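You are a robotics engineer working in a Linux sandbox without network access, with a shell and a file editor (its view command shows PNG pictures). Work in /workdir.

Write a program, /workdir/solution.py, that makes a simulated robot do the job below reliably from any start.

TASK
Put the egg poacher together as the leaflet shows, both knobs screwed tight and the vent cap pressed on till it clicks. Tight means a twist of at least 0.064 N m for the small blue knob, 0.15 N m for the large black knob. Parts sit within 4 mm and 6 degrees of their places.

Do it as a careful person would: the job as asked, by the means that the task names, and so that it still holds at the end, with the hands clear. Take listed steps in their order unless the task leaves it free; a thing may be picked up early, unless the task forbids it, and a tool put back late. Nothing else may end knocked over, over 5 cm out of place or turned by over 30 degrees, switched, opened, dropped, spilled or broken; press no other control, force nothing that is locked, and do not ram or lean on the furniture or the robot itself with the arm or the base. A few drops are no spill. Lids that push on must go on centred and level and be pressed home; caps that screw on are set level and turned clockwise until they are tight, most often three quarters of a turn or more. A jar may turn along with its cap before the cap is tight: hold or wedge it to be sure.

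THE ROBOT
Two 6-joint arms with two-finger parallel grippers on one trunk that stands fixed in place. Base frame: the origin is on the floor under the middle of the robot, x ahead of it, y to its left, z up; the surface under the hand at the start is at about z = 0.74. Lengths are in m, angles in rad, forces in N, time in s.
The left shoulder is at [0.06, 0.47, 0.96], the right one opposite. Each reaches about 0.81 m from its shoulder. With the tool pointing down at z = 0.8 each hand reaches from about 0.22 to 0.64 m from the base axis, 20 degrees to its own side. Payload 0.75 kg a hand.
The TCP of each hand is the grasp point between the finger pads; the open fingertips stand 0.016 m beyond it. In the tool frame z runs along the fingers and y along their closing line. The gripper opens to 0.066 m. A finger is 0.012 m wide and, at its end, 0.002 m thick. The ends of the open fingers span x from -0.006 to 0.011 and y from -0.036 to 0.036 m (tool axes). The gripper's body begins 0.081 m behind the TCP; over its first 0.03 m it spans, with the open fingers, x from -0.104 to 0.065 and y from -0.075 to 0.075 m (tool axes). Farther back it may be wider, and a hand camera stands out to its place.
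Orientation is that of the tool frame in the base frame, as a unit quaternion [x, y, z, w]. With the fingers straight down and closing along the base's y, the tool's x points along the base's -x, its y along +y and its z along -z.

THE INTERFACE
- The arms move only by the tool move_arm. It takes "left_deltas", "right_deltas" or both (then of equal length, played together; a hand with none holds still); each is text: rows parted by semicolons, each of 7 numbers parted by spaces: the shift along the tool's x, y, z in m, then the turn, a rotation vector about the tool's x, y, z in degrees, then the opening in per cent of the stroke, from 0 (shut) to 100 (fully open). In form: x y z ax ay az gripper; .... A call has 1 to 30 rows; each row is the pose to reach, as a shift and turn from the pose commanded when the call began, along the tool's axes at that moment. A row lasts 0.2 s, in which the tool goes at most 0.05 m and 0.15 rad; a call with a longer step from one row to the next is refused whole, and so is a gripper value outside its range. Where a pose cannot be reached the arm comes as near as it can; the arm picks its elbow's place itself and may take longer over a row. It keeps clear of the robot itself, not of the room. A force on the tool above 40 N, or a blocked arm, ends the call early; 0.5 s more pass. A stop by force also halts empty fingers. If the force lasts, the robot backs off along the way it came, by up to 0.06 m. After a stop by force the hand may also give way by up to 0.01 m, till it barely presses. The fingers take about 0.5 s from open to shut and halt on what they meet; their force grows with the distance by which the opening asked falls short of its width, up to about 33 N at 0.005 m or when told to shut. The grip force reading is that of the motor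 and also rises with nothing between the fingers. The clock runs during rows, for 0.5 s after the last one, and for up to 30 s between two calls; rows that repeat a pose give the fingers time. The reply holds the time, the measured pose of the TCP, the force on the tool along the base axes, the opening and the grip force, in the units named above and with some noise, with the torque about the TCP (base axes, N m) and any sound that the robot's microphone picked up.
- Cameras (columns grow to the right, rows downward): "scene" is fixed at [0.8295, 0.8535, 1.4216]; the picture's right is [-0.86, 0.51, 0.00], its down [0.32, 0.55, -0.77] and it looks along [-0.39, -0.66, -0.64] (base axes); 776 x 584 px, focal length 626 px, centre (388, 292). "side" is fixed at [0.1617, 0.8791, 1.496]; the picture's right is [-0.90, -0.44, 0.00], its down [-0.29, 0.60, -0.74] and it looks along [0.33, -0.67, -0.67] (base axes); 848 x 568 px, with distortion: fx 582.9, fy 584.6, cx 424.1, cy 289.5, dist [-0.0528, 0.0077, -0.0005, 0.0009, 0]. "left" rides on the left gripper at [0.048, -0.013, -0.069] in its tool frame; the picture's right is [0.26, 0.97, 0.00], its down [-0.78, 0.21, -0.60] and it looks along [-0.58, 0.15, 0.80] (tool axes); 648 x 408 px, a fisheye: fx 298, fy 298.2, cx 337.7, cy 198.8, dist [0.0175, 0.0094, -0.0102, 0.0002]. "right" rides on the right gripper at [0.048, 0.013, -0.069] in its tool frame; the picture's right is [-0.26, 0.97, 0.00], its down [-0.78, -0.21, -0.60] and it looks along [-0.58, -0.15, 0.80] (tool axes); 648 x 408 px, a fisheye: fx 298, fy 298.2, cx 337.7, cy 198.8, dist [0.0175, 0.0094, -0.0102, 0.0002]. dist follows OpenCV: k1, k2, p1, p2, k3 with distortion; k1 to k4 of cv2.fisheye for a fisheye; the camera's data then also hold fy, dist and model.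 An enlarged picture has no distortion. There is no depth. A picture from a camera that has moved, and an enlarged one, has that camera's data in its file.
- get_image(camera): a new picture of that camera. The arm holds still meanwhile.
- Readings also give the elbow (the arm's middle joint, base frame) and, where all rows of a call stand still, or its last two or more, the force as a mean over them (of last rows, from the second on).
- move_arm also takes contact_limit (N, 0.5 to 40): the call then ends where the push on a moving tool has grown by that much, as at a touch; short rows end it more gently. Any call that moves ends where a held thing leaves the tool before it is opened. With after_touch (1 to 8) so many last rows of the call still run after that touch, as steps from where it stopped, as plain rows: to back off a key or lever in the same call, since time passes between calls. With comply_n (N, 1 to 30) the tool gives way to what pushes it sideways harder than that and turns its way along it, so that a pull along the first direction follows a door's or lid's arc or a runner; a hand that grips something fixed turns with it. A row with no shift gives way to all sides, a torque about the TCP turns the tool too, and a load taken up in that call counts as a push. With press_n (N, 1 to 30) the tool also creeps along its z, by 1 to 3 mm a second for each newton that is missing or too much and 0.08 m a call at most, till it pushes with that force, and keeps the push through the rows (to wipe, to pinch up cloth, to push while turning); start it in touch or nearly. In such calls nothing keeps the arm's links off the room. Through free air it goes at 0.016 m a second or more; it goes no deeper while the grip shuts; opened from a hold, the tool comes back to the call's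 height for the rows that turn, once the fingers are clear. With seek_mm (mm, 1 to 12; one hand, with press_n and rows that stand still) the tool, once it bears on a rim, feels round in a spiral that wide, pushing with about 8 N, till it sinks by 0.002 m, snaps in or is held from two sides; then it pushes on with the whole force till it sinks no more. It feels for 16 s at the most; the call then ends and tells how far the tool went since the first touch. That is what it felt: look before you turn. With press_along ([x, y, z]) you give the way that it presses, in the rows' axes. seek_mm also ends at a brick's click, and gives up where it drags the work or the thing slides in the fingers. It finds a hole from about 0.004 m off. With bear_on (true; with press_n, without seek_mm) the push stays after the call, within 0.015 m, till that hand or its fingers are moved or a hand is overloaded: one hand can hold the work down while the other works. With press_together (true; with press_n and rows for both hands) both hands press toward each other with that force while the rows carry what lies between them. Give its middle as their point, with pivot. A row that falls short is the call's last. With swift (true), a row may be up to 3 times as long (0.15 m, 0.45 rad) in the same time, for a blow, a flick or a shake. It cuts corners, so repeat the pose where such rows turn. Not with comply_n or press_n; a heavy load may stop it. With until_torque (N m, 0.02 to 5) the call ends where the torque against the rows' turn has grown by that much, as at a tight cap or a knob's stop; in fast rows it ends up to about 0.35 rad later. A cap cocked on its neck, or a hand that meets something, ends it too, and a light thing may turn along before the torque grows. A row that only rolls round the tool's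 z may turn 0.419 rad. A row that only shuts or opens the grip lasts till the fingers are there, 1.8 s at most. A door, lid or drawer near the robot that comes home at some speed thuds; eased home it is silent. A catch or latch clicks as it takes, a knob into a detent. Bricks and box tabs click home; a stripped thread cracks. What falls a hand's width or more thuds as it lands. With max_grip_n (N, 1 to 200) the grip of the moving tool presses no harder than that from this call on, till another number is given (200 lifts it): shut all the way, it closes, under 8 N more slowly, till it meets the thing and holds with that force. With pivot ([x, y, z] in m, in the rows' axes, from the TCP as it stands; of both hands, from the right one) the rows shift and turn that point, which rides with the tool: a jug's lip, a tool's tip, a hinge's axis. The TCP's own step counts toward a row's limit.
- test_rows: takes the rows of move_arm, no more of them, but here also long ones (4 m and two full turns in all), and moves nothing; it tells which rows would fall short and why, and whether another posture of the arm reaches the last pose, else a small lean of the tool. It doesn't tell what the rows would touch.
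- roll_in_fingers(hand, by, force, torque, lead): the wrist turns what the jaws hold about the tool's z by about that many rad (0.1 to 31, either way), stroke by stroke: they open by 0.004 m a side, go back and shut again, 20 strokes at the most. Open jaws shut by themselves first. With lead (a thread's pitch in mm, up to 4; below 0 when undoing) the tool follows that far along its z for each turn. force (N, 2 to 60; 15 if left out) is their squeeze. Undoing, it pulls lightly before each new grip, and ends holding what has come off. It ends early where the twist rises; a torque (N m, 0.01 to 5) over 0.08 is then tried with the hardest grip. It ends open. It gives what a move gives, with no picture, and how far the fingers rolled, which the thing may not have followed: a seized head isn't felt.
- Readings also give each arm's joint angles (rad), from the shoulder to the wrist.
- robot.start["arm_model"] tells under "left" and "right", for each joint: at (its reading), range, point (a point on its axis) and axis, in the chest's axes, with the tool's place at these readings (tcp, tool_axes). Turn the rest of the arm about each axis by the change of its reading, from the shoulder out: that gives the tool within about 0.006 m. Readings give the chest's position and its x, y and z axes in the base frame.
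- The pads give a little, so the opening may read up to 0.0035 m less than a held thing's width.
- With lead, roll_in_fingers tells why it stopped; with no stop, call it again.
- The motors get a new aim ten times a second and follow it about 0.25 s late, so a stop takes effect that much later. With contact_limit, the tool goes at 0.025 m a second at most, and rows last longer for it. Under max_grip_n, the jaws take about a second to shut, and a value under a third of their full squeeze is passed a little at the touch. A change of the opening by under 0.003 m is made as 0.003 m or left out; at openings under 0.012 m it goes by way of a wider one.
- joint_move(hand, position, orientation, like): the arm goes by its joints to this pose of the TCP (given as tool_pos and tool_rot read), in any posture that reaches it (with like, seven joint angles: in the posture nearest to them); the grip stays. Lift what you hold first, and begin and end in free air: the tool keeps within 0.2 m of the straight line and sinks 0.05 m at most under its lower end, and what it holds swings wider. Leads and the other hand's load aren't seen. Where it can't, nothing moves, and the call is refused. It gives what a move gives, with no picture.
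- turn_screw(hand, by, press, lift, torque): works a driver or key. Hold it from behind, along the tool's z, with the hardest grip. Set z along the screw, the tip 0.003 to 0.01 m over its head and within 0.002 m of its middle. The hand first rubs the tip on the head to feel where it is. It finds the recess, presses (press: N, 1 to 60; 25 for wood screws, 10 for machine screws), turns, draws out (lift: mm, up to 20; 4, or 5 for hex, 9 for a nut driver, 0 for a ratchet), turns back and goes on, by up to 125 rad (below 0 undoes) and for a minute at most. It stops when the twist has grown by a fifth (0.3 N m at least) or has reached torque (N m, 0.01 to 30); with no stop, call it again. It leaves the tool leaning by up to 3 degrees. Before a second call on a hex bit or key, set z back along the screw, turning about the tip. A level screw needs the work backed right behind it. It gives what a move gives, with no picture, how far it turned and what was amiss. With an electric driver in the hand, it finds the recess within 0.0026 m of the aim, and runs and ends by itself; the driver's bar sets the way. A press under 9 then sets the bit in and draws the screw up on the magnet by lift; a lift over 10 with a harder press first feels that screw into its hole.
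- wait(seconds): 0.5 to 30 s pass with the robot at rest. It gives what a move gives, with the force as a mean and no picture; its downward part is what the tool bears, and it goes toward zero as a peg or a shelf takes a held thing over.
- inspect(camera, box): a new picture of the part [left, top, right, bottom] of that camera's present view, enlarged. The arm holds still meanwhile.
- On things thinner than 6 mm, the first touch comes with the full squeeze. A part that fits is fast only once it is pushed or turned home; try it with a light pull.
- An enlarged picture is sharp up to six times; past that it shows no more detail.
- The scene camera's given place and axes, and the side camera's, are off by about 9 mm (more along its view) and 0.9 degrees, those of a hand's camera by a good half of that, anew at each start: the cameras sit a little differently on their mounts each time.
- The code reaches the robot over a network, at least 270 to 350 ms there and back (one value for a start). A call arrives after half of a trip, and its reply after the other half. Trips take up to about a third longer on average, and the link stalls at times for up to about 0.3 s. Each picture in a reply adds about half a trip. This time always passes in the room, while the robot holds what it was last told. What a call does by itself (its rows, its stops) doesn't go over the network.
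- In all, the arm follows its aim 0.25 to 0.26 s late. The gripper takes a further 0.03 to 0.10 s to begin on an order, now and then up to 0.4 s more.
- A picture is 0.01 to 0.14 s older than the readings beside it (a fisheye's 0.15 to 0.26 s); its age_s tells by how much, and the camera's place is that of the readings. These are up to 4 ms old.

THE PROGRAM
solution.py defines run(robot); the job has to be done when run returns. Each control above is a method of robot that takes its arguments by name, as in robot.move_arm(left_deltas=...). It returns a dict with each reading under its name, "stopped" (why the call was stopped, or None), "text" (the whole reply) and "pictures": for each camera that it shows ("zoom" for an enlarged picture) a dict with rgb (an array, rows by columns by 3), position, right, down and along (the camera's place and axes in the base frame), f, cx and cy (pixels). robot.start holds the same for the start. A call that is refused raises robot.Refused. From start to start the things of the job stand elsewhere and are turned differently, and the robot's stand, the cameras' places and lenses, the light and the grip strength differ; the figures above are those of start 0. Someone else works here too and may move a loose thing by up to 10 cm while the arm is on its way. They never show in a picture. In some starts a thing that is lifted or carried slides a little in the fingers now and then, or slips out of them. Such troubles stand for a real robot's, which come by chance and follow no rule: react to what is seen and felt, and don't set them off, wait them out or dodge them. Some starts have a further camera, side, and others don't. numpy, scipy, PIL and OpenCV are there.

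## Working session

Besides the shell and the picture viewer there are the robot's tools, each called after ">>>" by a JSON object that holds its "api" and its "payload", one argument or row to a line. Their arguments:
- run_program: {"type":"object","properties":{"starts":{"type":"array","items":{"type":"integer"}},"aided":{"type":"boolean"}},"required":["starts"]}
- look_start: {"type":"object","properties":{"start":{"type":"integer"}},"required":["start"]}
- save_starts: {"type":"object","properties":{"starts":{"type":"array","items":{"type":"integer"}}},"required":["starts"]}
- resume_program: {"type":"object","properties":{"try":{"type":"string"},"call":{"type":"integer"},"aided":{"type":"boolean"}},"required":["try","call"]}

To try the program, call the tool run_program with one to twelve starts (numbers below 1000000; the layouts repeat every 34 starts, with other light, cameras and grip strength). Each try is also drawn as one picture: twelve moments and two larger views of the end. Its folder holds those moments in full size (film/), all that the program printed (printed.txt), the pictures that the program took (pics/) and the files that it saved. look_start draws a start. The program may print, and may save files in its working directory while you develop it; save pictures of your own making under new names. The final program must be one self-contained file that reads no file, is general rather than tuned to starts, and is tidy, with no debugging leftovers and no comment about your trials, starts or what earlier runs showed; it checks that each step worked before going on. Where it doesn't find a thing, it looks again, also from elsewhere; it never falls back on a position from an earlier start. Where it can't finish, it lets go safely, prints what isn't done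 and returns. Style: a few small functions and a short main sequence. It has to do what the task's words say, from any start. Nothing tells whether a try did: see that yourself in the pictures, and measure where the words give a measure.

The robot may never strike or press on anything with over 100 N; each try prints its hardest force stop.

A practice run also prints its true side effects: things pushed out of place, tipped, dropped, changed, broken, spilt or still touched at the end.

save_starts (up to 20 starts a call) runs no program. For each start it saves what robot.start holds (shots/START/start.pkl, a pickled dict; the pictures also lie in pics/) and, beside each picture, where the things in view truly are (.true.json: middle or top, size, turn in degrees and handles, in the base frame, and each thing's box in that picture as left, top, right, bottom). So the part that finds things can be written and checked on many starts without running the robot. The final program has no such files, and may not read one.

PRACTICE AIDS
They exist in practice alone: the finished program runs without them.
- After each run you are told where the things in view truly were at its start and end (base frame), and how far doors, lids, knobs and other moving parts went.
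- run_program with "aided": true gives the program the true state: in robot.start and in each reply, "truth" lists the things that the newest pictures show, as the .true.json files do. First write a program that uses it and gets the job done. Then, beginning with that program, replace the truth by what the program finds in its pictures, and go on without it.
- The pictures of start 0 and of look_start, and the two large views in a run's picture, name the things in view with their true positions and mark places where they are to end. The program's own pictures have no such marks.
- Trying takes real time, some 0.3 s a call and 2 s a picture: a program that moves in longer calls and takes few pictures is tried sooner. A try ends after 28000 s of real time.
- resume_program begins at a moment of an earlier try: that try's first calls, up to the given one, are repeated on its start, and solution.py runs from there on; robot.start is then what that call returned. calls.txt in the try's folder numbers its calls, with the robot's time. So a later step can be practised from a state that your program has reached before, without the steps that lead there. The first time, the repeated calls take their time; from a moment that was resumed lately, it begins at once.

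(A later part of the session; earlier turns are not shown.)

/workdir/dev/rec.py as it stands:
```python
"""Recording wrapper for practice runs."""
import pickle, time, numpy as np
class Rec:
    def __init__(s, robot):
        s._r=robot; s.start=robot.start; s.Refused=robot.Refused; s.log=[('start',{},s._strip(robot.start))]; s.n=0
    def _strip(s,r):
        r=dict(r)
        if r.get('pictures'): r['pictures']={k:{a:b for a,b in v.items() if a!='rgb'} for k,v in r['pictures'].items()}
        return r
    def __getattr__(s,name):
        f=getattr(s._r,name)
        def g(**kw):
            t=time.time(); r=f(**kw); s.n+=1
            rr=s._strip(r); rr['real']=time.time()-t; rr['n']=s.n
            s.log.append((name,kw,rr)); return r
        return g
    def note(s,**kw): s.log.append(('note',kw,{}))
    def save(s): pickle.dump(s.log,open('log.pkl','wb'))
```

```bash
cd /workdir; cat src/e_*.py src/f_*.py src/g_*.py
```

```text
# ---------------------------------------------------------------- handling

GRIPS = {  # part: height of the grip, width between the pads (mm), pads' offset from the roll axis
    CARRIER: (9, 16, 3), LID: (52.5, 14, 3), CUP: (42, 4, 3), COLLAR: (6, 50, 3),
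    BLUE_KNOB: (12, 24, 0), BLACK_KNOB: (19, 36, 0), CAP: (9, 18, 2)}
PAD = 10.8 * MM
SHIFTS = (  # how a load may shift in the hand: along and about the tool's axes, downward, and the match it must gain
    ((1, 0.4, 1), (0.01, 0.01, 0.01), 0, 0), ((1, 0.4, 1), (0.01, 0.01, 0.01), 5, 0.03),
    ((2.5, 0.8, 2.5), (0.03, 0.12, 0.05), 0, 0.06), ((6, 2, 6), (0.07, 0.3, 0.12), 0, 0.15))
BODY = np.array([[x, y, -81] for x in (-30, 30) for y in (-75, -40, 40, 75)]
                + [[x, y, z] for x, z in ((-104, -81), (-65, -81), (65, -62), (40, -62)) for y in (-30, 0, 30)]) * MM


def gape(part):
    return min(STROKE, (GRIPS[part][1] + 20) * MM)


def pinches(thing, outward, by_rim):
    """Points at which the pads can meet on a thing, each with the direction of the squeeze."""
    origin, height = thing.pose[:3, 3], GRIPS[thing.part][0] * MM
    if by_rim:
        sides = [heading(outward + turn) for turn in np.arange(135, 226, 15) * DEG]
        return [(origin + (30.5 * side + 23 * UP) * MM, side * np.cos(15 * DEG) - UP * np.sin(15 * DEG))
                for side in sides if side @ thing.pose[:3, 0] < 0.6]
    if thing.part is CUP:
        return [(origin + 31.5 * MM * thing.pose[:3, 0] + height * UP, thing.pose[:3, 0])]
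    return [(origin + height * UP, heading(outward + turn)) for turn in np.arange(0, 180, 15) * DEG]


def grips(arm, thing, lean, by_rim):
    """Tool poses whose fingers lean outward by this angle, each with the pose that the squeeze gives the thing.

    Only a cup may be tipped by the squeeze, and only away from the table.
    """
    for point, squeeze in pinches(thing, bearing(thing.xy - arm.shoulder[:2]), by_rim):
        for side in (-1, 1):
            tool = arm.leaning(point + 4 * MM * np.sin(lean) * UP, bearing(squeeze) - side * np.pi / 2, lean)
            tip = np.cross(squeeze, side * tool[:3, 1])
            squeezed = frame(point, rot(tip)) @ frame(-point) @ thing.pose
            if norm(tip) < 3 * DEG or (thing.part is CUP and squeezed[2, 3] > thing.pose[2, 3] - 2 * MM):
                yield tool @ frame([-GRIPS[thing.part][2] * MM, 0, -PAD]), squeezed


def clearance(bench, tool, thing):
    """How far the open hand stays from the furniture and from the things other than this one."""
    fingers = [finger_corners(gape(thing.part), side, length) for side in (-1, 1) for length in np.arange(0, 0.08, 0.015)]
    points = apply(tool, np.vstack(fingers + [BODY]))
    x, y, radius, top = bench.footprints(thing).T
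    beside = norm(points[:, None, :2] - np.c_[x, y]) - radius
    body = points[-len(BODY):]
    leaflet = 0.72 + 0.3 * (body[:, 2] - TABLE) - body[:, 0] + np.maximum(0, abs(body[:, 1] - 0.2) - 0.33)
    platform = np.maximum(points[:, 0] - 0.195, points[:, 2] - TABLE - 0.05)
    return min(np.maximum(beside, points[:, 2:] - top).min(), body[:, 2].min() - TABLE, leaflet.min(), platform.min())


def reaches(arm, tool):
    """Joint angles at a tool pose if the arm also has room to come and go there, else None."""
    joints = arm.solve_all([tool, backed(tool, 0.03), lifted(tool, 0.01)])
    return None if joints is None or joints[:, 4].min() < 0.17 or abs(joints[:, 3]).max() > 1 else joints[0]


def best_grip(bench, arms, thing, most_lean, suits=None, by_rim=False):
    """The most upright clear grip that reaches a thing and suits its seat, or None.

    A grip is an arm, its tool's pose in the thing's frame and the held thing's pose in the tool's.
    """
    for lean in np.arange(0, most_lean + 1, 4) * DEG:
        for arm in arms:
            options = []
            for tool, squeezed in grips(arm, thing, lean, by_rim):
                q = reaches(arm, tool)
                free = 0 if q is None else 1 if thing.aloft else clearance(bench, tool, thing)
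                if free > 6 * MM and (thing.part in SMALL or q[2] > 0.55):
                    merit = min(free, 0.02) / 0.01 - abs(q[5]) - abs(q[3]) + min(q[2], 0.7)
                    options.append((merit, inverse(thing.pose) @ tool, inverse(tool) @ squeezed))
            for _, grip, held in sorted(options, key=lambda option: -option[0]):
                if suits is None or suits(arm, held):
                    return arm, grip, held
    return None


def workable(bench, arm, tool, thing):
    return clearance(bench, tool, thing) > 0.011 and reaches(arm, tool) is not None


def slanted(part, pose, lean=38 * DEG, roll=0.0):
    """The tool pose across a tumbled part, with the hand leaning toward the part's top."""
    axes = rot(pose[:3, 1] * lean) @ rot((bearing(pose[:, 1]) - np.pi / 2 + roll) * UP) @ DOWN
    point = apply(pose, GRIPS[part][0] * MM * UP) + 4 * MM * np.sin(lean) * UP
    return frame(point, axes) @ frame([-3.5 * MM, 0, -PAD])


def righting_grip(bench, arms, thing):
    """A leaning grip that can give a tumbled thing a quarter turn, else any that can move it; or None."""
    for attitude in [()] + [(lean * DEG, roll) for lean in (0, 15, -15, 30, -30) for roll in (0, np.pi)]:
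        for arm in arms:
            for spin in YAWS[::10] if thing.pose[2, 2] < -0.7 else [0]:
                pose = thing.pose @ upright((0, 0), 0, spin)
                tool = slanted(thing.part, pose, *attitude)
                if workable(bench, arm, tool, thing):
                    return arm, inverse(thing.pose) @ tool, inverse(tool) @ pose
    return None


def pick(bench, thing, choose):
    """Steer the fingers round a thing and lift it a little. choose(arms) gives an arm and a grip."""
    part, choice = thing.part, choose(bench.arms)
    if choice is None:
        raise Failure(f"no grip reaches the {part.name}")
    arm, grip, _ = choice
    for back in (0.1, 0.075, 0.05):
        above = arm.raised(backed(thing.pose @ grip, back), thing.level + (0.17 if part in LARGE else 0.13))
        if arm.solve(above) is not None:
            break
    bench.use(arm).travel(above, opening=STROKE)
    must_see(bench, arm, thing, arm.look(), 6 * MM if thing.aloft or thing.tumbled else 0.03)
    _, grip, held = choose([arm]) or choice
    if arm.solve(thing.pose @ grip, spare=0.1) is None:
        raise Failure(f"the {part.name} is out of reach now")
    arm.travel(arm.raised(backed(thing.pose @ grip, 0.045), 0), above[2, 3])
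    must_see(bench, arm, thing, arm.look(), 5 * MM)
    arm.move(backed(thing.pose @ grip, 0.025), opening=gape(part))
    sight(bench, arm, thing, arm.look(), 2 * MM, 0.25)
    arm.trim(backed(thing.pose @ grip, 0.01))
    arm.settle(thing.pose @ grip)
    arm.load, arm.held = thing, inverse(arm.tool) @ thing.pose @ grip @ held
    arm.held[1, 3] = held[1, 3]
    close_on(arm, part)
    clear = arm.raised(lifted(arm.tool, 0.02), 0)
    for _ in range(3):
        if arm.tool[2, 3] < clear[2, 3] - 8 * MM:
            arm.move(clear)
    measure_load(arm, arm.look())
    return arm


def holds(arm, part):
    return arm.read("opening") > (GRIPS[part][1] * 0.8 - 2) * MM


def check_grip(arm, part):
    if not holds(arm, part):
        raise Failure(f"the {part.name} is not in the hand")


def close_on(arm, part):
    arm.grip(0)
    check_grip(arm, part)


def measure_load(arm, view):
    """Measure anew how the load lies in the hand, allowing for a slide, and blank it out of the view."""
    part, guess = arm.load.part, arm.tool @ arm.held
    check_grip(arm, part)
    to_part = shift_matrix(guess[:3, 3] - apply(arm.tool, PAD * UP)) @ np.kron(np.eye(2), arm.tool[:3, :3])
    best = 0.3
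    for along, about, down, cost in SHIFTS * (part is not LID):
        spread = to_part @ np.diag([*np.multiply(along, MM), *about]) ** 2 @ to_part.T + np.diag(np.eye(6)[2] * down * MM) ** 2
        fit = fit_edges(view, lambda pose: outline(part, view, pose), guess, spread, 4 + 6 * max(*along, down), part.rough * MM)
        if fit.match - cost > best:
            best, arm.held = fit.match - cost, inverse(arm.tool) @ fit.pose
    view.hide_part(part, arm.tool @ arm.held)
    return view


def holding_at(arm, pose):
    """The tool pose that puts the load at this pose."""
    return pose @ inverse(arm.held)


def carry(bench, arm, pose):
    """Take the load to a pose, just high enough to clear what lies on the way."""
    now, part = arm.tool @ arm.held, arm.load.part
    width = max(part.radius, 0.04 + 0.16 * norm(arm.tool[:2, 2]))
    way = swept(np.array([[*now[:2, 3], width, 0]]), (pose - now)[:2, 3])
    tops = [cylinder[3] for cylinder in bench.footprints(arm.load) if gap(way, cylinder[None]) < 0.02]
    arm.travel(arm.raised(holding_at(arm, pose), 0), max(tops + [TABLE]) + 0.035 + arm.tool[2, 3] - now[2, 3])


def off(arm, pose):
    """How far the load is from this pose."""
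    return (arm.tool @ arm.held - pose)[:3, 3]


def descend(arm, pose):
    """Lower the load in short steps until it is at this pose or rests on something."""
    height = off(arm, pose)[2]
    while height > -2 * MM and off(arm, pose)[2] < height + 5.5 * MM:
        height = max(height - 4 * MM, -2.5 * MM)
        arm.trim(holding_at(arm, lifted(pose, height)), learn=0)


def release(arm):
    """Take the strain out of the arm, so that it doesn't spring, and open: a little from a cup, wide from the rest."""
    width = arm.read("opening")
    arm.bear(2)
    arm.grip(min(STROKE, width + (11 if width < 8 * MM else 26) * MM))


def withdraw(arm):
    arm.move(arm.raised(backed(arm.tool, 0.025), 0), arm.raised(backed(arm.tool, 0.05), 0))


def let_go(arm, level):
    """Leave the load where it rests."""
    pose = arm.tool @ arm.held
    arm.load.moved_to(pose[:2, 3], level, bearing(pose[:, 0]))
    release(arm)
    arm.load = None
    withdraw(arm)


def free_places(bench, arm, least_reach):
    """Clear places on the table for the load: near ones first, and those where it can be taken again upright."""
    thing, places = arm.load, bench.places
    others = np.vstack([bench.footprints(thing), bench.reserved])
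    free = np.minimum(bench.room, (norm(places[:, None] - others[:, :2]) - others[:, 2]).min(1)) - thing.part.radius
    reach = norm(places - arm.shoulder[:2]) + 0.03 * (thing.part is CUP)
    cost = norm(places - thing.xy) + 4 * np.maximum(0, 0.04 - free) + 6 * np.maximum(0, reach - 0.55)
    usable = (free > 0.012) & (reach > least_reach) & (reach < 0.74)
    return places[usable][np.argsort(cost[usable])]


def standing_poses(bench, arm):
    """Poses on the table for a load that stood upright."""
    thing, fingers = arm.load, holding_at(arm, upright((0, 0), 0))[:3, 2]
    for xy in free_places(bench, arm, max(0.3, 0.17 + 0.62 * np.arccos(min(1, -fingers[2]))))[:300]:
        for outward in (bearing(thing.xy - arm.shoulder[:2]) - thing.yaw, bearing(fingers)):
            yield upright(xy, TABLE, bearing(xy - arm.shoulder[:2]) - outward)


def righted_poses(bench, arm):
    """Poses on the table for a tumbled load: upright or nearly so, else such that the next grip can turn it."""
    thing, places = arm.load, free_places(bench, arm, 0.33)[:900:15]
    for tilt in np.array([6, 12, 90, 96, 102, 180]) * DEG:
        for xy in places:
            for pose in (resting(thing.part, xy, yaw, tilt) for yaw in YAWS[::8]):
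                if tilt < 1 or workable(bench, arm, slanted(thing.part, pose), thing):
                    yield pose


def put_down(bench, arm):
    """Set the load down at the best free place, or else where it came from."""
    thing = arm.load
    poses = (righted_poses if thing.tumbled else standing_poses)(bench, arm)
    pose = next((pose for pose in poses if workable(bench, arm, holding_at(arm, pose), thing)), None)
    pose, level = (thing.pose, thing.level) if pose is None else (pose, TABLE)
    carry(bench, arm, lifted(pose, 0.025))
    measure_load(arm, arm.look())
    arm.settle(arm.raised(holding_at(arm, lifted(pose, 0.008)), 0), 3 * MM)
    descend(arm, frame(pose[:3, 3] + off(arm, pose) * [1, 1, 0], pose[:3, :3]))
    let_go(arm, level)


def set_aside(bench, thing):
    """Move a thing to a free place within upright reach, with a leaning hand if it lies far off or has tumbled."""
    def choose(arms):
        if thing.tumbled:
            return righting_grip(bench, arms, thing)
        return (best_grip(bench, arms, thing, 32)
                or best_grip(bench, arms, thing, 56, by_rim=thing.part is CUP))

    put_down(bench, pick(bench, thing, choose))


# ---------------------------------------------------------------- the pan

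WORK = np.array([0.32, 0.03])


def hook(arm, centre, pull):
    """The tool pose with open fingers against the inside of the pan's wall, on the side of the pull."""
    tip = np.r_[centre + 80 * MM * pull, TABLE + 0.036]
    pose = arm.reaching(tip + 0.016 * UP, bearing(-pull))
    return frame(tip - 0.016 * pose[:3, 2], pose[:3, :3])


def in_the_way(bench, pan):
    """The things that the pan would run into on its way to the work place."""
    bench.reserved = swept(pan.footprint, WORK - pan.xy)
    blocking = []
    for thing in bench.things:
        own = pan.footprint[:1 if thing.part is LID else None]
        closest = gap(thing.footprint, swept(own, WORK - pan.xy))
        if thing is not pan and closest < min(0.012, gap(thing.footprint, own) - 0.003):
            blocking.append(thing)
    return sorted(blocking, key=lambda thing: thing.part.radius)


def drag_pan(bench, pan):
    """Hook the fingers into the pan and draw it to the work place."""
    pull = (WORK - pan.xy) / norm(WORK - pan.xy)
    arm = min(bench.arms, key=lambda arm: max(norm(xy + 0.08 * pull - arm.shoulder[:2]) for xy in (pan.xy, WORK)))
    bench.use(arm).travel(arm.raised(hook(arm, pan.xy, pull), TABLE + 0.19), opening=STROKE)
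    must_see(bench, arm, pan, arm.look(), 0.03)
    pull = (WORK - pan.xy) / norm(WORK - pan.xy)
    start = hook(arm, pan.xy - 0.012 * pull, pull)
    arm.move(arm.raised(lifted(start, 0.045), 0), start, opening=0.03)
    arm.move(hook(arm, WORK - min(0.01, norm(WORK - pan.xy)) * pull, pull), speed=0.3)
    arm.trim(hook(arm, WORK, pull), learn=0)
    end = hook(arm, WORK - 0.012 * pull, pull)
    arm.move(end, arm.raised(end, TABLE + 0.08))
    arm.move(arm.raised(end, TABLE + 0.19), opening=STROKE)
    pan.moved_to(WORK, TABLE, pan.yaw)
    must_see(bench, arm, pan, arm.look(), 0.06)


def bring_pan(bench, pan):
    """Clear the way and bring the pan to where both hands can work upright."""
    for _ in range(4):
        if norm(WORK - pan.xy) < 8 * MM:
            pan.fitted = True
            return
        for thing in in_the_way(bench, pan):
            persist(bench, thing, set_aside)
        drag_pan(bench, pan)
    raise Failure("the pan doesn't come to the work place")


# ---------------------------------------------------------------- assembly

SEATS = {  # part: what it sits on, its foot's distance from that one's axis and its height on it, its way in (mm)
    CARRIER: (PAN, 0, 46, 16), BLUE_KNOB: (CARRIER, 0, 14.5, 8), CUP: (CARRIER, 56, -23.5, 26),
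    LID: (PAN, 0, 56, 6), COLLAR: (LID, 0, 46, 16), BLACK_KNOB: (LID, 0, 54, 8), CAP: (VENT, 0, 48.5, 8)}
TWISTS = {BLUE_KNOB: 0.064, BLACK_KNOB: 0.15}
MOST_LEAN = {CUP: 32, BLUE_KNOB: 0, BLACK_KNOB: 0}
TRIES = 8


def seats(bench, part):
    """The poses that the part may end in."""
    base, radius, height, _ = SEATS[part]
    if part is CUP:
        poses = [upright(heading(turn) * radius * MM, height * MM, turn) for turn in np.arange(45, 360, 90) * DEG]
    else:
        poses = [upright((0, 0), height * MM, turn) for turn in np.arange(0, 6.28, part.period or 10 * DEG)]
    taken = [thing.xy for thing in bench.stack if thing.part is part]
    return [pose for pose in bench[base].pose @ np.array(poses) if all(norm(xy - pose[:2, 3]) > 0.03 for xy in taken)]


def tipped(arm, pose, lean):
    """A pose leaning a little toward the shoulder, which lengthens the arm's reach."""
    return nudged(pose, np.r_[0, 0, 0, np.cross(heading(bearing(pose[:3, 3] - arm.shoulder)), UP) * lean])


def awkwardness(bench, arm, part, seat, tool, roll):
    """Cups fill the left side first, the cap keeps the lid's middle in view and knobs need room to turn."""
    if part is CUP:
        return -norm(seat[:2, 3] - bench.right.shoulder[:2])
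    if part is CAP:
        return -tool[:3, 0] @ bench[VENT].pose[:3, 0]
    return abs(roll + ROLL) if part in TWISTS else abs(roll)


def best_seat(bench, arm, part, held):
    """The seat that suits a part held like this best; None if none is in reach."""
    options = []
    for seat in seats(bench, part):
        for lean in np.array([0, 3, 6] if part is CUP else [0]) * DEG:
            pose = tipped(arm, seat, lean)
            tool = pose @ inverse(held)
            joints = arm.solve_all([tool, lifted(tool, (SEATS[part][3] + 5) * MM)])
            if joints is not None and tool[2, 2] < -np.cos(24 * DEG):
                options.append((awkwardness(bench, arm, part, seat, tool, joints[0] @ arm.clockwise), len(options), pose))
                break
    return min(options)[2] if options else None


def fetch(bench, thing):
    """Take a thing in a grip that also reaches its seat; first bring it nearer if there is no such grip."""
    def choose(arms):
        return best_grip(bench, arms, thing, MOST_LEAN.get(thing.part, 20),
                         lambda arm, held: best_seat(bench, arm, thing.part, held) is not None)

    for _ in range(4):
        choice = choose(bench.arms)
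        if choice:
            break
        set_aside(bench, thing)
    if choice and thing.part in LARGE:
        for turn in (90, 0):
            inspect_stack(bench, choice[0], turn)
    elif choice and choice[0] is not bench.witness:
        inspect_stack(bench, choice[0])
    return pick(bench, thing, choose)


def sight_base(bench, arm, part, view):
    """Update what a part sits on, and with it all that is fitted; False if the view doesn't tell where that is."""
    base = bench[SEATS[part][0]]
    seen = sight_stack(bench, arm, view, 3 * MM)
    if base.part is CARRIER:
        base.vote(view)
        return sight(bench, arm, base, view, 2 * MM) or seen
    return sight(bench, arm, base, view, 3 * MM, 0.35) if base.part is VENT else seen


def seat_of_load(bench, arm):
    seat = best_seat(bench, arm, arm.load.part, arm.held)
    if seat is None:
        raise Failure(f"the seat of the {arm.load.part.name} is out of reach")
    return seat


def offer(bench, arm):
    """Hold the load just above the way in to its seat, steered by the camera; returns the seat's pose."""
    part = arm.load.part
    base, way_in = bench[SEATS[part][0]], SEATS[part][3] * MM
    seen = part in LARGE
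    if seen:
        shift_stack(bench, arm.landmarks.get(base.landmark, base.xy) - base.xy)
    carry(bench, arm, lifted(seat_of_load(bench, arm), way_in + 0.025))
    for height in (0.009, 0.004):
        view = measure_load(arm, arm.look())
        seen |= part in SMALL and sight_base(bench, arm, part, view)
        seat = seat_of_load(bench, arm)
        arm.settle(holding_at(arm, lifted(seat, way_in + height)), 0.7 * MM)
    if not seen:
        raise Failure(f"the {base.part.name} doesn't show")
    return seat


def sink(arm, newtons):
    """Bear down until the hand sinks no more."""
    for _ in range(5):
        before = arm.tool[2, 3]
        arm.bear(newtons)
        if arm.tool[2, 3] > before - 1.5 * MM:
            return


def feel_in(arm, seat, width):
    """Bear lightly on the load and feel round its seat for the way in."""
    sink(arm, 4)
    arm.stir(-off(arm, seat)[:2], width)
    sink(arm, 4)


def lower(bench, arm, seat):
    """Lower the load into its seat, feeling round where it catches or might; True if it is down."""
    part = arm.load.part
    down = (2.2 if part is CAP else 3.2) * MM
    descend(arm, seat)
    for attempt, width in enumerate([3.5, 5] if part is CAP else [4, 6, 8]):
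        unsure = part in (LID, CAP) and not attempt
        if unsure or off(arm, seat)[2] > (0 if part is LID and attempt < 2 else down):
            feel_in(arm, seat, width * MM)
    return off(arm, seat)[2] < down or "snap" in arm.heard


def start_thread(bench, arm, seat):
    """Set a knob on its stud and give it a first turn; True if it has caught, else it is turned back."""
    part = arm.load.part
    descend(arm, lifted(seat, 6 * MM))
    feel_in(arm, seat, 3.5 * MM)
    if off(arm, seat)[2] > 8.5 * MM:
        feel_in(arm, seat, 6 * MM)
    if off(arm, seat)[2] > 10 * MM:
        return False
    arm.bear(10)
    before = arm.q @ arm.clockwise
    arm.roll(2 * ROLL, until_torque=0.1)
    arm.bear(2)
    sight_base(bench, arm, part, measure_load(arm, arm.look()))
    caught = norm(off(arm, bench[SEATS[part][0]].pose)[:2]) < 4.5 * MM
    if not caught:
        arm.roll(before - arm.q @ arm.clockwise - 0.1)
    return caught


def set_in(bench, arm):
    """Bring the load into its seat, offering it anew where it misses; returns the seat's pose."""
    part, arm.heard = arm.load.part, ""
    for _ in range(3):
        seat = offer(bench, arm)
        if (start_thread if part in TWISTS else lower)(bench, arm, seat):
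            return seat
    raise Failure(f"the {part.name} doesn't go in")


def check_seated(bench, arm, thing):
    """Look from above whether a thing sits in its place."""
    part = thing.part
    arm.move(arm.raised(arm.tool, max(thing.level + 0.11, TABLE + 0.2)), opening=STROKE)
    view = arm.look()
    must_see(bench, arm, thing, view, 3 * MM)
    view.hide_part(part, thing.pose)
    sight_base(bench, arm, part, view)
    if min(norm(seat[:2, 3] - thing.xy) for seat in seats(bench, part)) > (14 if part is LID else 8) * MM:
        raise Failure(f"the {part.name} doesn't sit in its place")


def stirred_up(bench):
    for thing in bench.stack:
        thing.moved_to(thing.xy, thing.level, thing.yaw)


def install(bench, thing):
    arm = fetch(bench, thing)
    set_in(bench, arm)
    base, _, height, _ = SEATS[thing.part]
    flats = bearing(arm.tool[:, 0])
    let_go(arm, bench[base].level + height * MM)
    stirred_up(bench)
    if thing.part in TWISTS:
        thing.moved_to(bench[base].xy, thing.level, flats)
    else:
        check_seated(bench, arm, thing)
    thing.fitted = True


# ---------------------------------------------------------------- the knobs and the cap

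def knob_grip(arm, knob, way=1):
    """The upright tool pose on a knob's flats with the most room to turn this way; None if there is none."""
    height = knob.level + (GRIPS[knob.part][0] + 1) * MM + PAD
    tools = [upright(knob.xy, height, knob.yaw + turn) @ frame(0, DOWN) for turn in np.arange(0, 360, 90) * DEG]
    tools = [tool for tool in tools if arm.solve_all([tool]) is not None]
    return min(tools, key=lambda tool: way * arm.solve(tool) @ arm.clockwise, default=None)


def approach_knob(bench, knob, way=1):
    """Bring an open hand over a knob on its stud."""
    arm = next((arm for arm in (bench.busy, *bench.arms) if knob_grip(arm, knob) is not None), None)
    if arm is None:
        raise Failure(f"the {knob.part.name} is out of reach")
    if arm is not bench.witness:
        inspect_stack(bench, arm)
    bench.use(arm).travel(arm.raised(lifted(knob_grip(arm, knob, way), 0.045), 0), opening=STROKE)
    base = bench[SEATS[knob.part][0]]
    if not sight_base(bench, arm, knob.part, arm.look()):
        raise Failure(f"the {base.part.name} doesn't show")
    knob.moved_to(base.xy, knob.level, knob.yaw)
    return arm


def turn_knob(bench, knob, angle, newtons, **options):
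    """Take a knob, turn it clockwise while bearing on it, and open again; True if nothing stopped it."""
    arm = bench.busy
    tool = knob_grip(arm, knob, np.sign(angle))
    if tool is None:
        raise Failure(f"the {knob.part.name} is out of reach")
    arm.move(tool)
    arm.settle(tool, 1.5 * MM)
    close_on(arm, knob.part)
    arm.bear(newtons)
    free = arm.roll(angle, **options)
    release(arm)
    shift_stack(bench, arm.tool[:2, 3] - knob.xy)
    knob.moved_to(knob.xy, knob.level, bearing(arm.tool[:, 0]))
    return free


def tighten(bench, knob):
    """Turn a knob slowly, bearing on it so that the work doesn't turn along; True if it is tight."""
    return not turn_knob(bench, knob, 1.2, 20, until_torque=TWISTS[knob.part] + 0.17)


def screw_tight(bench, knob):
    arm = approach_knob(bench, knob)
    for _ in range(16):
        if not turn_knob(bench, knob, 2 * ROLL, 12, until_torque=0.07) and tighten(bench, knob):
            withdraw(arm)
            return
    raise Failure(f"the {knob.part.name} doesn't get tight")


def skew(bench, knob):
    """How far the part under a knob is turned from the pan's handle."""
    base = bench[SEATS[knob.part][0]]
    stirred_up(bench)
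    base.votes = 0.0
    for turn in (30, -30):
        sight_base(bench, bench.busy, knob.part, inspect_stack(bench, bench.busy, turn))
    return wrap(base.yaw - bench[PAN].yaw, base.part.period)


def fasten(bench, knob):
    """Screw a knob tight; then, with its weight taken off, turn the part under it until it lines up with the handle."""
    screw_tight(bench, knob)
    for _ in range(4):
        angle = skew(bench, knob)
        if abs(angle) < 3 * DEG:
            return
        arm = approach_knob(bench, knob, np.sign(angle))
        turn_knob(bench, knob, angle, -4)
        if not tighten(bench, knob):
            raise Failure(f"the {knob.part.name} has come loose")
        withdraw(arm)
    raise Failure(f"the {SEATS[knob.part][0].name} doesn't line up with the handle")


def fingertips_on(arm, cap):
    """The tool pose with the shut fingertips on the middle of the cap's top."""
    top = cap.pose[:3, 3] + CAP.height * MM * UP
    axes = arm.reaching(top + 0.016 * UP, bearing(-arm.tool[:, 0]))[:3, :3]
    return frame(top, axes) @ frame(-finger_corners(0, 1, 0)[:2].mean(0))


def press_home(bench, cap):
    """Unless the cap has snapped on already, press on its top ever harder until it does."""
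    arm = bench.busy
    if "snap" in arm.heard:
        return
    for height in (0.05, 0.02):
        arm.travel(arm.raised(lifted(fingertips_on(arm, cap), height), 0), opening=STROKE)
        must_see(bench, arm, cap, arm.look(), 3 * MM)
    arm.grip(0)
    arm.settle(lifted(fingertips_on(arm, cap), 4 * MM))
    arm.trim(fingertips_on(arm, cap), learn=0)
    for newtons in range(5, 50, 5):
        if "snap" not in arm.heard:
            sink(arm, newtons)
    arm.bear(0)
    withdraw(arm)
    if "snap" not in arm.heard:
        raise Failure("the vent cap doesn't click")


# ---------------------------------------------------------------- the job

def note_fall(bench, arm):
    """Expect a load that has left the hand right below it: in its seat if it was over that, else on the table."""
    thing, pose = arm.load, arm.tool @ arm.held
    base, _, height, _ = SEATS[thing.part]
    ready = any(other.part is base for other in bench.stack)
    over = ready and any(norm(seat[:2, 3] - pose[:2, 3]) < 0.02 for seat in seats(bench, thing.part))
    thing.moved_to(pose[:2, 3], bench[base].level + height * MM if over else TABLE, bearing(pose[:, 0]))


def free_hand(bench):
    """Set down what the busy hand still holds and raise the open hand."""
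    arm = bench.busy
    if arm.load and holds(arm, arm.load.part):
        put_down(bench, arm)
    if arm.load:
        note_fall(bench, arm)
    if arm.asked == 0:
        release(arm)
    arm.load = None
    arm.move(arm.raised(arm.tool, TABLE + 0.2))


def recover(bench, thing):
    """Free the hand, find a thing anew and stand it up if it has tumbled."""
    free_hand(bench)
    bench.witness = None
    if thing.fitted:
        inspect_stack(bench, bench.busy)
        return
    for _ in range(5):
        search(bench, thing)
        if not thing.tumbled:
            return
        set_aside(bench, thing)
    raise Failure(f"the {thing.part.name} doesn't stand up")


def persist(bench, thing, step):
    """Try a step on a thing several times, recovering after each failure."""
    for attempt in range(TRIES):
        try:
            if attempt:
                recover(bench, thing)
            return step(bench, thing)
        except Failure as trouble:
            print(f"Trying again, as {trouble}.")
    raise Failure(f"the {thing.part.name} could not be handled")


def in_order(bench, parts):
    return [thing for part in parts
            for thing in sorted(bench.things, key=lambda thing: norm(thing.xy - bench.left.shoulder[:2])) if thing.part is part]


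def assemble(bench, thing):
    if thing.part is CAP:
        lid = bench[LID]
        bench.things.append(Thing(VENT, lid.pose @ frame([56 * MM, 0, 0]), lid.level, fitted=True))
    persist(bench, thing, install)
    if thing.part in TWISTS:
        persist(bench, thing, fasten)
    elif thing.part is CAP:
        persist(bench, thing, press_home)


def run(robot):
    bench = Bench(robot)
    try:
        survey(bench)
        persist(bench, bench[PAN], bring_pan)
        for thing in in_order(bench, SEATS):
            assemble(bench, thing)
        print("The egg poacher is put together.")
    except Failure as trouble:
        missing = [thing.part.name for thing in bench.things if not thing.fitted]
        print(f"Not done, as {trouble}. Not fitted: {', '.join(missing) or 'nothing'}.")
    try:
        free_hand(bench)
        bench.use(None)
    except Failure as trouble:
        print(f"The hand is not clear, as {trouble}.")
```

```bash
cd /workdir; cat dev/harness.py dev/lg.sh; cat dev/tv.py; cat dev/x9.py dev/x10.py; ls runs/021_start164 | head -30
```

```text
# ---------------------------------------------------------------- dev harness
import sys, pickle, traceback, time
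sys.path.insert(0, '/workdir/dev')
from rec import Rec
from layouts import conv, layout, SHORT as LONG
np.set_printoptions(precision=1, suppress=True, linewidth=200)
SHORT = dict(pan=PAN, carrier=CARRIER, lid=LID, cup=CUP, collar=COLLAR, blue=BLUE_KNOB, black=BLACK_KNOB, cap=CAP)
_look = Arm.look
def look_and_save(self):
    view = _look(self)
    n = self.robot.n
    cv2.imwrite(f'i{n:04d}.png', view.lens['rgb'][:, :, ::-1])
    self.robot.note(view=n, arm=self.name, q=view.q, opening=view.opening, error=self.error.copy(), spread=self.error_spread.copy(), mount=self.mount, white=self.white)
    return view
Arm.look = look_and_save
def say(robot, *a): print(f'[{robot.n}]', *a, flush=True)
def dump(bench, name):
    arms = [{k: (v and bench.things.index(v) if k == 'load' else v) for k, v in a.__dict__.items() if k not in ('robot', 'reading')} for a in bench.arms]
    things = [{**t.__dict__, 'part': t.part.name} for t in bench.things]
    n = bench.left.robot.n
    pickle.dump(dict(arms=arms, things=things, busy=bench.busy and bench.busy.name, n=n, places=getattr(bench, 'places', None), room=getattr(bench, 'room', None), reserved=bench.reserved), open(f'state_{name}.pkl', 'wb'))
    log('checkpoint', name)
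def restore(robot, name):
    import glob
    S = [(pickle.load(open(f, 'rb')), f) for f in sorted(glob.glob(f'/workdir/runs/*/state_{name}.pkl'), reverse=True)]
    s, f = min(S, key=lambda s: round(sum(abs(a['q'] - np.array(robot.start[a['name'] + '_joint angles'])[JOINTS]).sum() for a in s[0]['arms']), 3))
    print('restored', f, s['n']); bench = Bench.__new__(Bench); arms = []
    reply = robot.wait(seconds=0.5); robot.n = s['n'] + 1
    for d in s['arms']:
        a = Arm.__new__(Arm); a.__dict__.update(d); a.robot = robot; a.reading = reply; arms.append(a)
    bench.left, bench.right = bench.arms = tuple(arms); parts = {p.name: p for p in (*SHORT.values(), VENT)}
    bench.things = [Thing(**{k: v for k, v in {**t, 'part': parts[t['part']]}.items() if k in Thing.__dataclass_fields__}) for t in s['things']]
    bench.busy = {a.name: a for a in arms}.get(s['busy']); bench.witness = None
    bench.places, bench.room, bench.reserved = s.get('places'), s.get('room'), s.get('reserved')
    for a in arms: a.load = None if a.load is None else bench.things[a.load]
    G.bench = bench
    return bench
def true_things(robot):
    t = robot.start['truth']; t = t['things'] if isinstance(t, dict) else t
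    return [Thing(SHORT[n], upright(c, TABLE, y)) for n, c, y in conv(t) if n in SHORT]
def guarded(robot, main):
    G.robot = robot = Rec(robot)
    try: main(robot)
    except Exception: traceback.print_exc(file=sys.stdout)
    finally: robot.save()
def tr(robot, reply=None):
    """short truth from a fresh look"""
    t = (reply or robot.get_image(camera='scene')).get('truth'); t = t['things'] if isinstance(t, dict) else t
    return t
def brief(things, *names):
    return ' | '.join(f"{t['name'].split()[-1]} {np.array(t['centre']) * 1000} y{t['yaw']} t{t['tilt']}" for t in things if any(n in t['name'] for n in names))
def force(arm): return np.array(arm.reading.get(arm.name + '_mean force', arm.read('force')))
class G: robot = None; bench = None; quiet = False
NAME = {v: k for k, v in SHORT.items()}
HALF = dict(pan=31, carrier=11.25, lid=31, cup=24.5, collar=4, blue=10.5, black=14.5, cap=8.5)
def truth_now():
    out = {}
    for _, _, r in G.robot.log[::-1][:60]:
        for t in r.get('truth') or []:
            if LONG.get(t['name']) in SHORT and (LONG[t['name']] not in out or out[LONG[t['name']]][0] is r): out.setdefault(LONG[t['name']], [r]).append(t)
    return {k: v[1:] for k, v in out.items()}
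NAME[VENT] = 'vent'
def true_of(part, xy):
    if part is VENT:
        t = true_of(LID, xy); return t and (t[0] + 56 * heading(np.radians(t[1])), t[1], t[2])
    ts = truth_now().get(NAME[part])
    if not ts: return None
    t = min(ts, key=lambda t: norm(conv([t])[0][1] - xy)); n, c, y = conv([t])[0]
    return np.r_[c * 1000, t['centre'][2] * 1000 - 740 - HALF[n]], t['yaw'], t['tilt']
def vs_truth(part, pose):
    t = true_of(part, pose[:2, 3])
    if t is None: return ''
    o = f"err {(pose[:3, 3] - TABLE * UP) * 1000 - t[0]}"
    if part.period: o += ' yaw %.0f' % np.degrees(wrap(bearing(pose[:, 0]) - t[1] * DEG, part.period))
    return o + (f' TILT {t[2]}' if t[2] > 1 else '')
def vs_seat(part, xy):
    base, radius, height, _ = SEATS[part]; t, b = true_of(part, xy), true_of(base, xy)
    if t is None or b is None: return ''
    turns = [b[1] + 45 + 90 * k for k in range(4)] if part is CUP else [b[1]]
    turn = min(turns, key=lambda a: norm(t[0] - b[0] - radius * heading(np.radians(a))))
    o = f"TRUE off seat {t[0] - b[0] - radius * heading(np.radians(turn)) - height * UP} tilt {t[2]}"
    return o + (' yaw %.0f' % np.degrees(wrap((t[1] - turn) * DEG, part.period)) if part.period else '')
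def extra(arm):
    return ' '.join(l for l in arm.reading['text'].split('\n') if not l.startswith(('left_', 'right_', 'time_s', 'chest', 'truth', 'left joints', 'right joints', 'stops so')))[:330]
def log(*a):
    with open('log.txt', 'a') as f: print(f'[{G.robot.n}]', *a, file=f)
    if str(a[0]).startswith(('TROUBLE', 'GAVE', 'DONE', 'CRASH')): print(f'[{G.robot.n}]', *a, flush=True)
def wrapped(name, after, owner=None):
    f = getattr(owner, name) if owner else globals()[name]
    def g(*a, **k):
        r = f(*a, **k)
        try: after(r, *a, **k)
        except Exception: traceback.print_exc(file=sys.stdout)
        return r
    setattr(owner, name, g) if owner else globals().__setitem__(name, g)
G.fits = []
def remember(r, *a, **k): G.fit = r; G.fits = G.fits[-5:] + [r]
wrapped('fit_edges', remember)
_update = Thing.update
def update(self, view, fit): G.used = fit; _update(self, view, fit)
Thing.update = update
def after_sight(ok, bench, arm, thing, view, slack, least=0):
    f = G.used if ok else G.fit
    log(' sight', arm.name[0], thing.part.name, 'slack %.0f' % (slack * 1000), ok, 'm %.2f s %.2f' % (f.match, f.shown), vs_truth(thing.part, thing.pose), 'votes %.2f' % np.max(thing.votes) if thing.part.period else '')
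wrapped('sight', after_sight)
_measure = measure_load
def measure_load(arm, view):
    before = arm.held; G.robot.note(load=arm.load.part.name, held=arm.held); G.fits = []; r = _measure(arm, view)
    if not G.fits: G.fits = [fit_part(view, LID, arm.tool @ arm.held, MM)]
    f = G.fits[0]
    log(' load', arm.name[0], arm.load.part.name, 'open %.1f' % (1000 * arm.read('opening')), 'm', '/'.join('%.2f' % f.match for f in G.fits), 's %.2f' % f.shown, 'change', twist_between(before, inverse(arm.tool) @ f.pose if arm.load.part is LID else arm.held) * [1000, 1000, 1000, 57, 57, 57], vs_truth(arm.load.part, arm.tool @ arm.held)); return r
wrapped('pick', lambda arm, bench, thing, choose: log('PICKED', arm.name, thing.part.name, 'lean %.0f' % np.degrees(np.arccos(min(1, -arm.tool[2, 2])))))
def after_offer(seat, bench, arm):
    log('OFFERED', arm.load.part.name, 'believed', (arm.tool @ arm.held - seat)[:3, 3] * 1000, vs_seat(arm.load.part, seat[:2, 3])); G.seat = seat; G.part = arm.load.part
wrapped('offer', after_offer)
def state(arm):
    part = arm.load.part
    if G.seat is None or G.part is not part: return vs_truth(part, arm.tool @ arm.held)
    return f"bel {(arm.tool @ arm.held - G.seat)[:3, 3] * 1000} {vs_seat(part, G.seat[:2, 3])} F {force(arm).round()} op {1000 * arm.read('opening'):.1f}"
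G.seat = None
wrapped('stir', lambda r, arm, m, w: log('  stir', w, state(arm)), Arm)
wrapped('bear', lambda r, arm, n: arm.load and log('  bear', n, state(arm)), Arm)
wrapped('descend', lambda r, arm, seat: log('  descended', state(arm)))
wrapped('release', lambda r, arm: arm.load and log('  released', state(arm)))
wrapped('set_aside', lambda r, bench, thing: log('SET ASIDE', thing.part.name, thing.xy * 1000, vs_truth(thing.part, thing.pose)))
wrapped('see_posture', lambda r, bench, thing, views: log('POSTURE', thing.part.name, r, 'tilt %.0f head %.0f' % (np.degrees(np.arccos(thing.pose[2, 2].clip(-1, 1))), np.degrees(bearing(thing.pose[:, 2]))), 'middle', apply(thing.pose, thing.part.height * MM / 2 * UP) * 1000, 'TRUE', [(np.array(t['centre']) * 1000, t['tilt']) for t in truth_now().get(NAME[thing.part], [])]))
wrapped('note_fall', lambda r, bench, arm: log('FELL', arm.load.part.name, arm.load.pose[:3, 3] * 1000, vs_truth(arm.load.part, arm.load.pose)))
wrapped('drag_pan', lambda r, bench, pan: log('DRAGGED', pan.xy * 1000, vs_truth(PAN, pan.pose)))
def after_install(r, bench, thing):
    log('INSTALLED', thing.part.name, vs_seat(thing.part, thing.xy), 't %.0f' % bench.busy.reading['time_s']); G.seat = None; dump(bench, f'{NAME[thing.part]}{sum(t.fitted for t in bench.things)}')
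wrapped('install', after_install)
_take = Arm.take_in
def take_in(self, reply):
    _take(self, reply)
    if G.robot and extra(self).strip() and not G.quiet: log('  !', extra(self)[:200])
Arm.take_in = take_in
def which(robot):
    pan = [x for x in conv(robot.start['truth']) if x[0] in ('pan', 'carrier', 'lid')]
    return min(range(34), key=lambda i: sum(norm(c - x[1]) for n, c, y in layout(i) for x in pan if x[0] == n))
def angles(arm, knob):
    k, b, p = (true_of(x, knob.xy) for x in (knob.part, SEATS[knob.part][0], PAN))
    return 'q6 %.0f lag %.0f Tz %.2f Fz %.0f op %.1f knob %.0f base %.0f pan %.0f z %.1f hand %s' % (np.degrees(arm.q @ arm.clockwise), 1000 * (arm.command - arm.q) @ arm.clockwise, arm.read('ft_torque')[2], force(arm)[2], 1000 * arm.read('opening'), k[1], b[1], p[1], k[0][2] - b[0][2] - SEATS[knob.part][2], (arm.tool[:3, 3] - TABLE * UP) * 1000 - k[0]) + (f' TILT {b[2]}' if b[2] > 1 else '')
def after_glide(r, arm, change, rows, **o):
    if rows == 30:
        knob = arm.load or min((t for t in G.bench.things if t.part in TWISTS), key=lambda t: norm(t.pose[:3, 3] - arm.tool[:3, 3]))
        log('  turned %.0f' % np.degrees(change @ arm.clockwise), o, 'free' if r else 'STOP', angles(arm, knob))
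wrapped('glide', after_glide, Arm)
def whole(bench):
    return ' ; '.join(f"{NAME[t.part]} {vs_seat(t.part, t.xy)[14:]}" for t in bench.stack if t.part not in (PAN, VENT)) + f" ; pan {true_of(PAN, WORK)[0][:2]}"
def after_square(r, bench, knob):
    log('FASTENED', whole(bench)); dump(bench, 'fastened_' + NAME[knob.part])
wrapped('fasten', after_square)
def after_skew(r, bench, knob):
    b, p = (true_of(x, knob.xy) for x in (SEATS[knob.part][0], PAN))
    log('SKEW believed %.1f true %.0f' % (np.degrees(r), np.degrees(wrap((b[1] - p[1]) * DEG, SEATS[knob.part][0].period))), 'pan', vs_truth(PAN, bench[PAN].pose), 'votes %.2f %.2f' % (np.max(bench[PAN].votes), np.max(bench[SEATS[knob.part][0]].votes)))
wrapped('skew', after_skew)
wrapped('start_thread', lambda r, bench, arm, seat: log('CAUGHT' if r else 'MISSED', off(arm, bench[SEATS[arm.load.part][0]].pose)[:2] * 1000, state(arm)))
wrapped('lower', lambda r, bench, arm, seat: log('DOWN' if r else 'MISSED', state(arm)))
wrapped('sink', lambda r, arm, n: arm.load or log('  pressed', n, 'F', force(arm).round(), vs_seat(CAP, arm.tool[:2, 3]), 'tip', (apply(arm.tool, np.array([3.5, 0, 15.8]) * MM) - G.bench[CAP].pose[:3, 3]) * 1000))
wrapped('press_home', lambda r, bench, cap: log('PRESSED', vs_seat(CAP, cap.xy)))
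wrapped('screw_tight', lambda r, bench, knob: (log('TIGHT', angles(bench.busy, knob)), dump(bench, 'tight_' + NAME[knob.part])))
wrapped('survey', lambda r, bench: (dump(bench, 'survey'), [log('  ', t.part.name, vs_truth(t.part, t.pose)) for t in bench.things]))
wrapped('bring_pan', lambda r, bench, pan: dump(bench, 'dragged'))
_init = Bench.__init__
def bench_init(self, robot): _init(self, robot); G.bench = self
Bench.__init__ = bench_init
def print(*a, **k):
    import builtins; builtins.print(*a, **k)
    if 'file' not in k and 'flush' not in k and G.robot:
        tb = traceback.extract_tb(sys.exc_info()[2]); log('SAID', *a, '@', '>'.join(f.name for f in tb if f.name != 'g'))
#!/bin/bash
# lg.sh run from to [width] [grep -v pattern]
awk -v a=$2 -v b=$3 '{n=substr($1,2)+0; if(n>=a&&n<=b)print}' /workdir/runs/$1/log.txt | grep -v "checkpoint${5:+\\|$5}" | sed 's/TRUE off seat/T/; s/slack //; s/  */ /g' | cut -c1-${4:-140}
"""Offline helpers."""
import sys,pickle,glob,time; sys.path.insert(0,'/workdir/dev')
from core import *; from layouts import layout,conv; from mont import mont
np.set_printoptions(precision=1,suppress=True,linewidth=200)
P=dict(pan=PAN,carrier=CARRIER,lid=LID,cup=CUP,collar=COLLAR,blue=BLUE_KNOB,black=BLACK_KNOB,cap=CAP)
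class Fake:
    def __init__(s,i): s.start=pickle.load(open(f'/workdir/shots/{i}/start.pkl','rb'))
def canvas(v,s=1,mask=True):
    im=v.lens['rgb'][:,:,::-1].copy()
    if mask:
        e=cv2.morphologyEx(v.free,cv2.MORPH_GRADIENT,np.ones((2,2)))>0; im[e]=(160,0,160)
    return cv2.resize(im,None,fx=s,fy=s,interpolation=cv2.INTER_CUBIC)
def dots(im,v,X,col=(0,0,255),s=1):
    for u in v.pixels(X):
        x,y=int(round((u[0]+.5)*s-.5)),int(round((u[1]+.5)*s-.5))
        if 0<=x<im.shape[1] and 0<=y<im.shape[0]: im[y:y+2,x:x+2]=col
def show(im,v,part,pose,col=(0,0,255),s=1,txt=None):
    dots(im,v,apply(pose,outline(part,v,pose)[0]),col,s)
    if txt: u=(v.pixels(pose[:3,3])*s).astype(int); cv2.putText(im,txt,(int(u[0]),int(u[1])),0,.45,col,1)
def replay(run,start):
    """yield (arm, picture) for the hand pictures of an old-format run"""
    L=pickle.load(open(f'{run}/log.pkl','rb')); r=Fake(start); A={h:Arm(r,h) for h in('left','right')}; last=None
    for h,a in A.items(): a.calibrate_mount(r.start['pictures'][h])
    for name,k,rep in L[1:]:
        if 'left_tool_pos' in rep: last=rep
        if name=='get_image' and k['camera'] in A:
            f=glob.glob(f"{run}/i{rep['n']:03d}.png")
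            if f:
                a=A[k['camera']]; a.take_in(last); p=dict(rep['pictures'][k['camera']]); p['rgb']=cv2.imread(f[0])[:,:,::-1].copy(); yield a,p,rep['n']
def views(run,state=None,only=None):
    """yield (n, arm, view) of a harness run; calibration as at that time, or from state_<state>.pkl"""
    L=pickle.load(open(f'{run}/log.pkl','rb')); s=int(run.rstrip('/').split('start')[-1].split('_')[0])
    r=Fake(s%34); 
    if 'arm_model' in L[0][2]:
        for h in('left','right'): L[0][2]['pictures'][h]['rgb']=r.start['pictures'][h]['rgb']
        r.start=L[0][2]
    A={h:Arm(r,h) for h in('left','right')}; S=state and pickle.load(open(state if '/' in state else f'{run}/state_{state}.pkl','rb'))
    for i,(name,k,rep) in enumerate(L):
        if name=='note' and 'view' in k and (only is None or k['view'] in only):
            a=A[k['arm']]; p=dict(L[i-1][2]['pictures'][a.name]); p['rgb']=cv2.imread(f"{run}/i{k['view']:04d}.png")[:,:,::-1].copy()
            a.error,a.error_spread,a.mount,a.white=k['error'],k['spread'],k['mount'],k['white']
            if S:
                d=[x for x in S['arms'] if x['name']==a.name][0]; a.error,a.error_spread=d['error'],d['error_spread']
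            a.q=k['q']; a.reading={a.name+'_opening':k['opening']}
            v=a.view_of(p); v.truth=L[i-1][2].get('truth'); v.tool=a.tool
            yield k['view'],a,v
def truth_of(v,name):
    t=v.truth; t=t['things'] if isinstance(t,dict) else t
    HALF = dict(pan=31, carrier=11.25, lid=31, cup=24.5, collar=4, blue=10.5, black=14.5, cap=8.5)
    return [upright(c,x['centre'][2]-HALF[n]*MM,y) for x in t for n,c,y in conv([x]) if n==name]
def sheet(ims,cols=2,width=648,out='/tmp/o.png'):
    import subprocess; fs=[]
    for name,im in ims: f=f'/tmp/_{name}.png'; cv2.imwrite(f,im); fs.append(f)
    subprocess.run(['python3','/workdir/dev/mont.py',out,str(cols),str(width)]+fs)
def pics(run,ns): return [(f'{run[-3:]}_{n}',cv2.imread(f'/workdir/runs/{run}/i{n:04d}.png')) for n in ns]
PARTS={p.name:p for p in P.values()}
def thaw(r,run='020'):
    v=View({**r['lens'],'rgb':cv2.imread(f"/workdir/runs/{r.get('run',run)}_start{r['s']}/i{r['n']:04d}.png")[:,:,::-1].copy()},r['white'])
    v.free=np.unpackbits(r['free'])[:408*648].reshape(408,648).copy(); v.camera,v.spread,v.tool=r['camera'],r['spread'],r['tool']
    if r['load']: v.hide_part(PARTS[r['load'][0]],r['tool']@r['load'][1])
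    return v
def crop(v,point,size,out=120):
    c=v.pixels(point); s=size*v.lens['f']/norm(point-v.camera[:3,3]); k=2*s/out
    M=np.array([[k,0,c[0]-s],[0,k,c[1]-s]])
    return cv2.warpAffine(v.lens['rgb'][:,:,::-1],M,(out,out),flags=cv2.INTER_CUBIC|cv2.WARP_INVERSE_MAP),lambda X:(v.pixels(X)-(c-s))/k
def grid(ims,cols,out='/tmp/o.png'):
    ims=ims+[0*ims[0]]*(-len(ims)%cols); cv2.imwrite(out,np.vstack([np.hstack(ims[i:i+cols]) for i in range(0,len(ims),cols)]))
def calls(run,a,b,rows=False):
    L=pickle.load(open(f'/workdir/runs/{run}/log.pkl','rb')); r=Fake(0); r.start={**L[0][2],'pictures':{h:{**L[0][2]['pictures'][h],'rgb':r.start['pictures'][h]['rgb']} for h in('left','right')}}
    for name,k,rep in L:
        if name=='move_arm' and a<=rep.get('n',0)<=b:
            h='left' if 'left_deltas' in k else 'right'; R=np.array([x.split() for x in k[h+'_deltas'].split(';')],float)
            q=np.array(rep[h+'_joint angles'])[JOINTS]
            print(rep['n'],h[0],len(R),'rows to',R[-1,:3]*1000,R[-1,3:6].round(),'%.0f'%R[-1,6],'pos',np.array(rep[h+'_tool_pos'])*1000-[0,0,740],'q',' '.join('%.2f'%x for x in q),'F',np.round(rep[h+'_force']).astype(int),'STOP' if rep['stopped'] else '', 'swift' if k.get('swift') else '')
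            if rows: print(R[:,:6]*[1000,1000,1000,1,1,1])
_run = run
def main(robot):
    _run(robot)
    if robot.start.get('truth'): log('END', 't %.0f' % G.bench.left.reading['time_s'], whole(G.bench))
def run(robot): guarded(robot, main)
_run = run
def flip(thing):
    part = thing.part; h = part.height
    object.__setattr__(part, 'rings', tuple((r, h - z) for r, z in part.rings[::-1]))
    g = GRIPS[part]; GRIPS[part] = (h - g[0], *g[1:])
    thing.pose = thing.pose @ frame([0, 0, h * MM], rot([0, np.pi, 0]))
def true_tilt(thing): return truth_now()[NAME[thing.part]][0]['tilt']
def drop(arm):
    arm.send([arm.command] * 3, min(STROKE, float(arm.read('opening')) + 0.014)); arm.grip(0); log('DROPPED on purpose')
def turn_wrong_way(bench, thing):
    flip(thing)
    try: set_aside(bench, thing)
    finally:
        try: free_hand(bench)
        finally: flip(thing); thing.moved_to(thing.xy, TABLE, 0)
    search(bench, thing)
def tumble_test(robot):
    bench = Bench(robot); survey(bench)
    for part in (CAP, BLUE_KNOB, BLACK_KNOB):
        thing = bench[part]
        def dropping():
            arm = pick(bench, thing, lambda arms: best_grip(bench, arms, thing, 32))
            arm.move(arm.raised(arm.tool, TABLE + 0.16)); drop(arm); free_hand(bench); search(bench, thing)
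        for step in (dropping, lambda: turn_wrong_way(bench, thing), lambda: true_tilt(thing) < 150 and turn_wrong_way(bench, thing), lambda: recover(bench, thing)):
            try: log('TROUBLE? step on', part.name, 'true tilt', true_tilt(thing) if NAME[part] in truth_now() else '?'); step()
            except Failure as e:
                print('test:', e)
                try: free_hand(bench); search(bench, thing)
                except Failure as e: print('test2:', e)
        log('DONE', part.name, vs_truth(part, thing.pose))
    bench.use(None)
DROPS = {4: [CARRIER, CUP, LID], 11: [COLLAR, BLACK_KNOB], 14: [CAP]}
_offer = offer
def offer(bench, arm):
    seat = _offer(bench, arm)
    if arm.load.part in G.drops:
        G.drops.remove(arm.load.part); drop(arm); raise Failure('it was dropped on purpose')
    return seat
def main(robot):
    i = which(robot); G.drops = DROPS.get(i, [])
    if i in (6, 19, 33): return tumble_test(robot)
    _run(robot)
    log('END', 't %.0f' % G.bench.left.reading['time_s'], whole(G.bench))
def run(robot): guarded(robot, main)
calls.txt
film
film.png
i0002.png
i0004.png
i0006.png
i0008.png
i0010.png
i0012.png
i0014.png
i0017.png
i0019.png
i0021.png
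i0023.png
i0025.png
i0027.png
i0029.png
i0032.png
i0034.png
i0036.png
i0042.png
i0044.png
i0054.png
i0060.png
i0063.png
i0065.png
i0067.png
i0069.png
i0071.png
i0076.png
```

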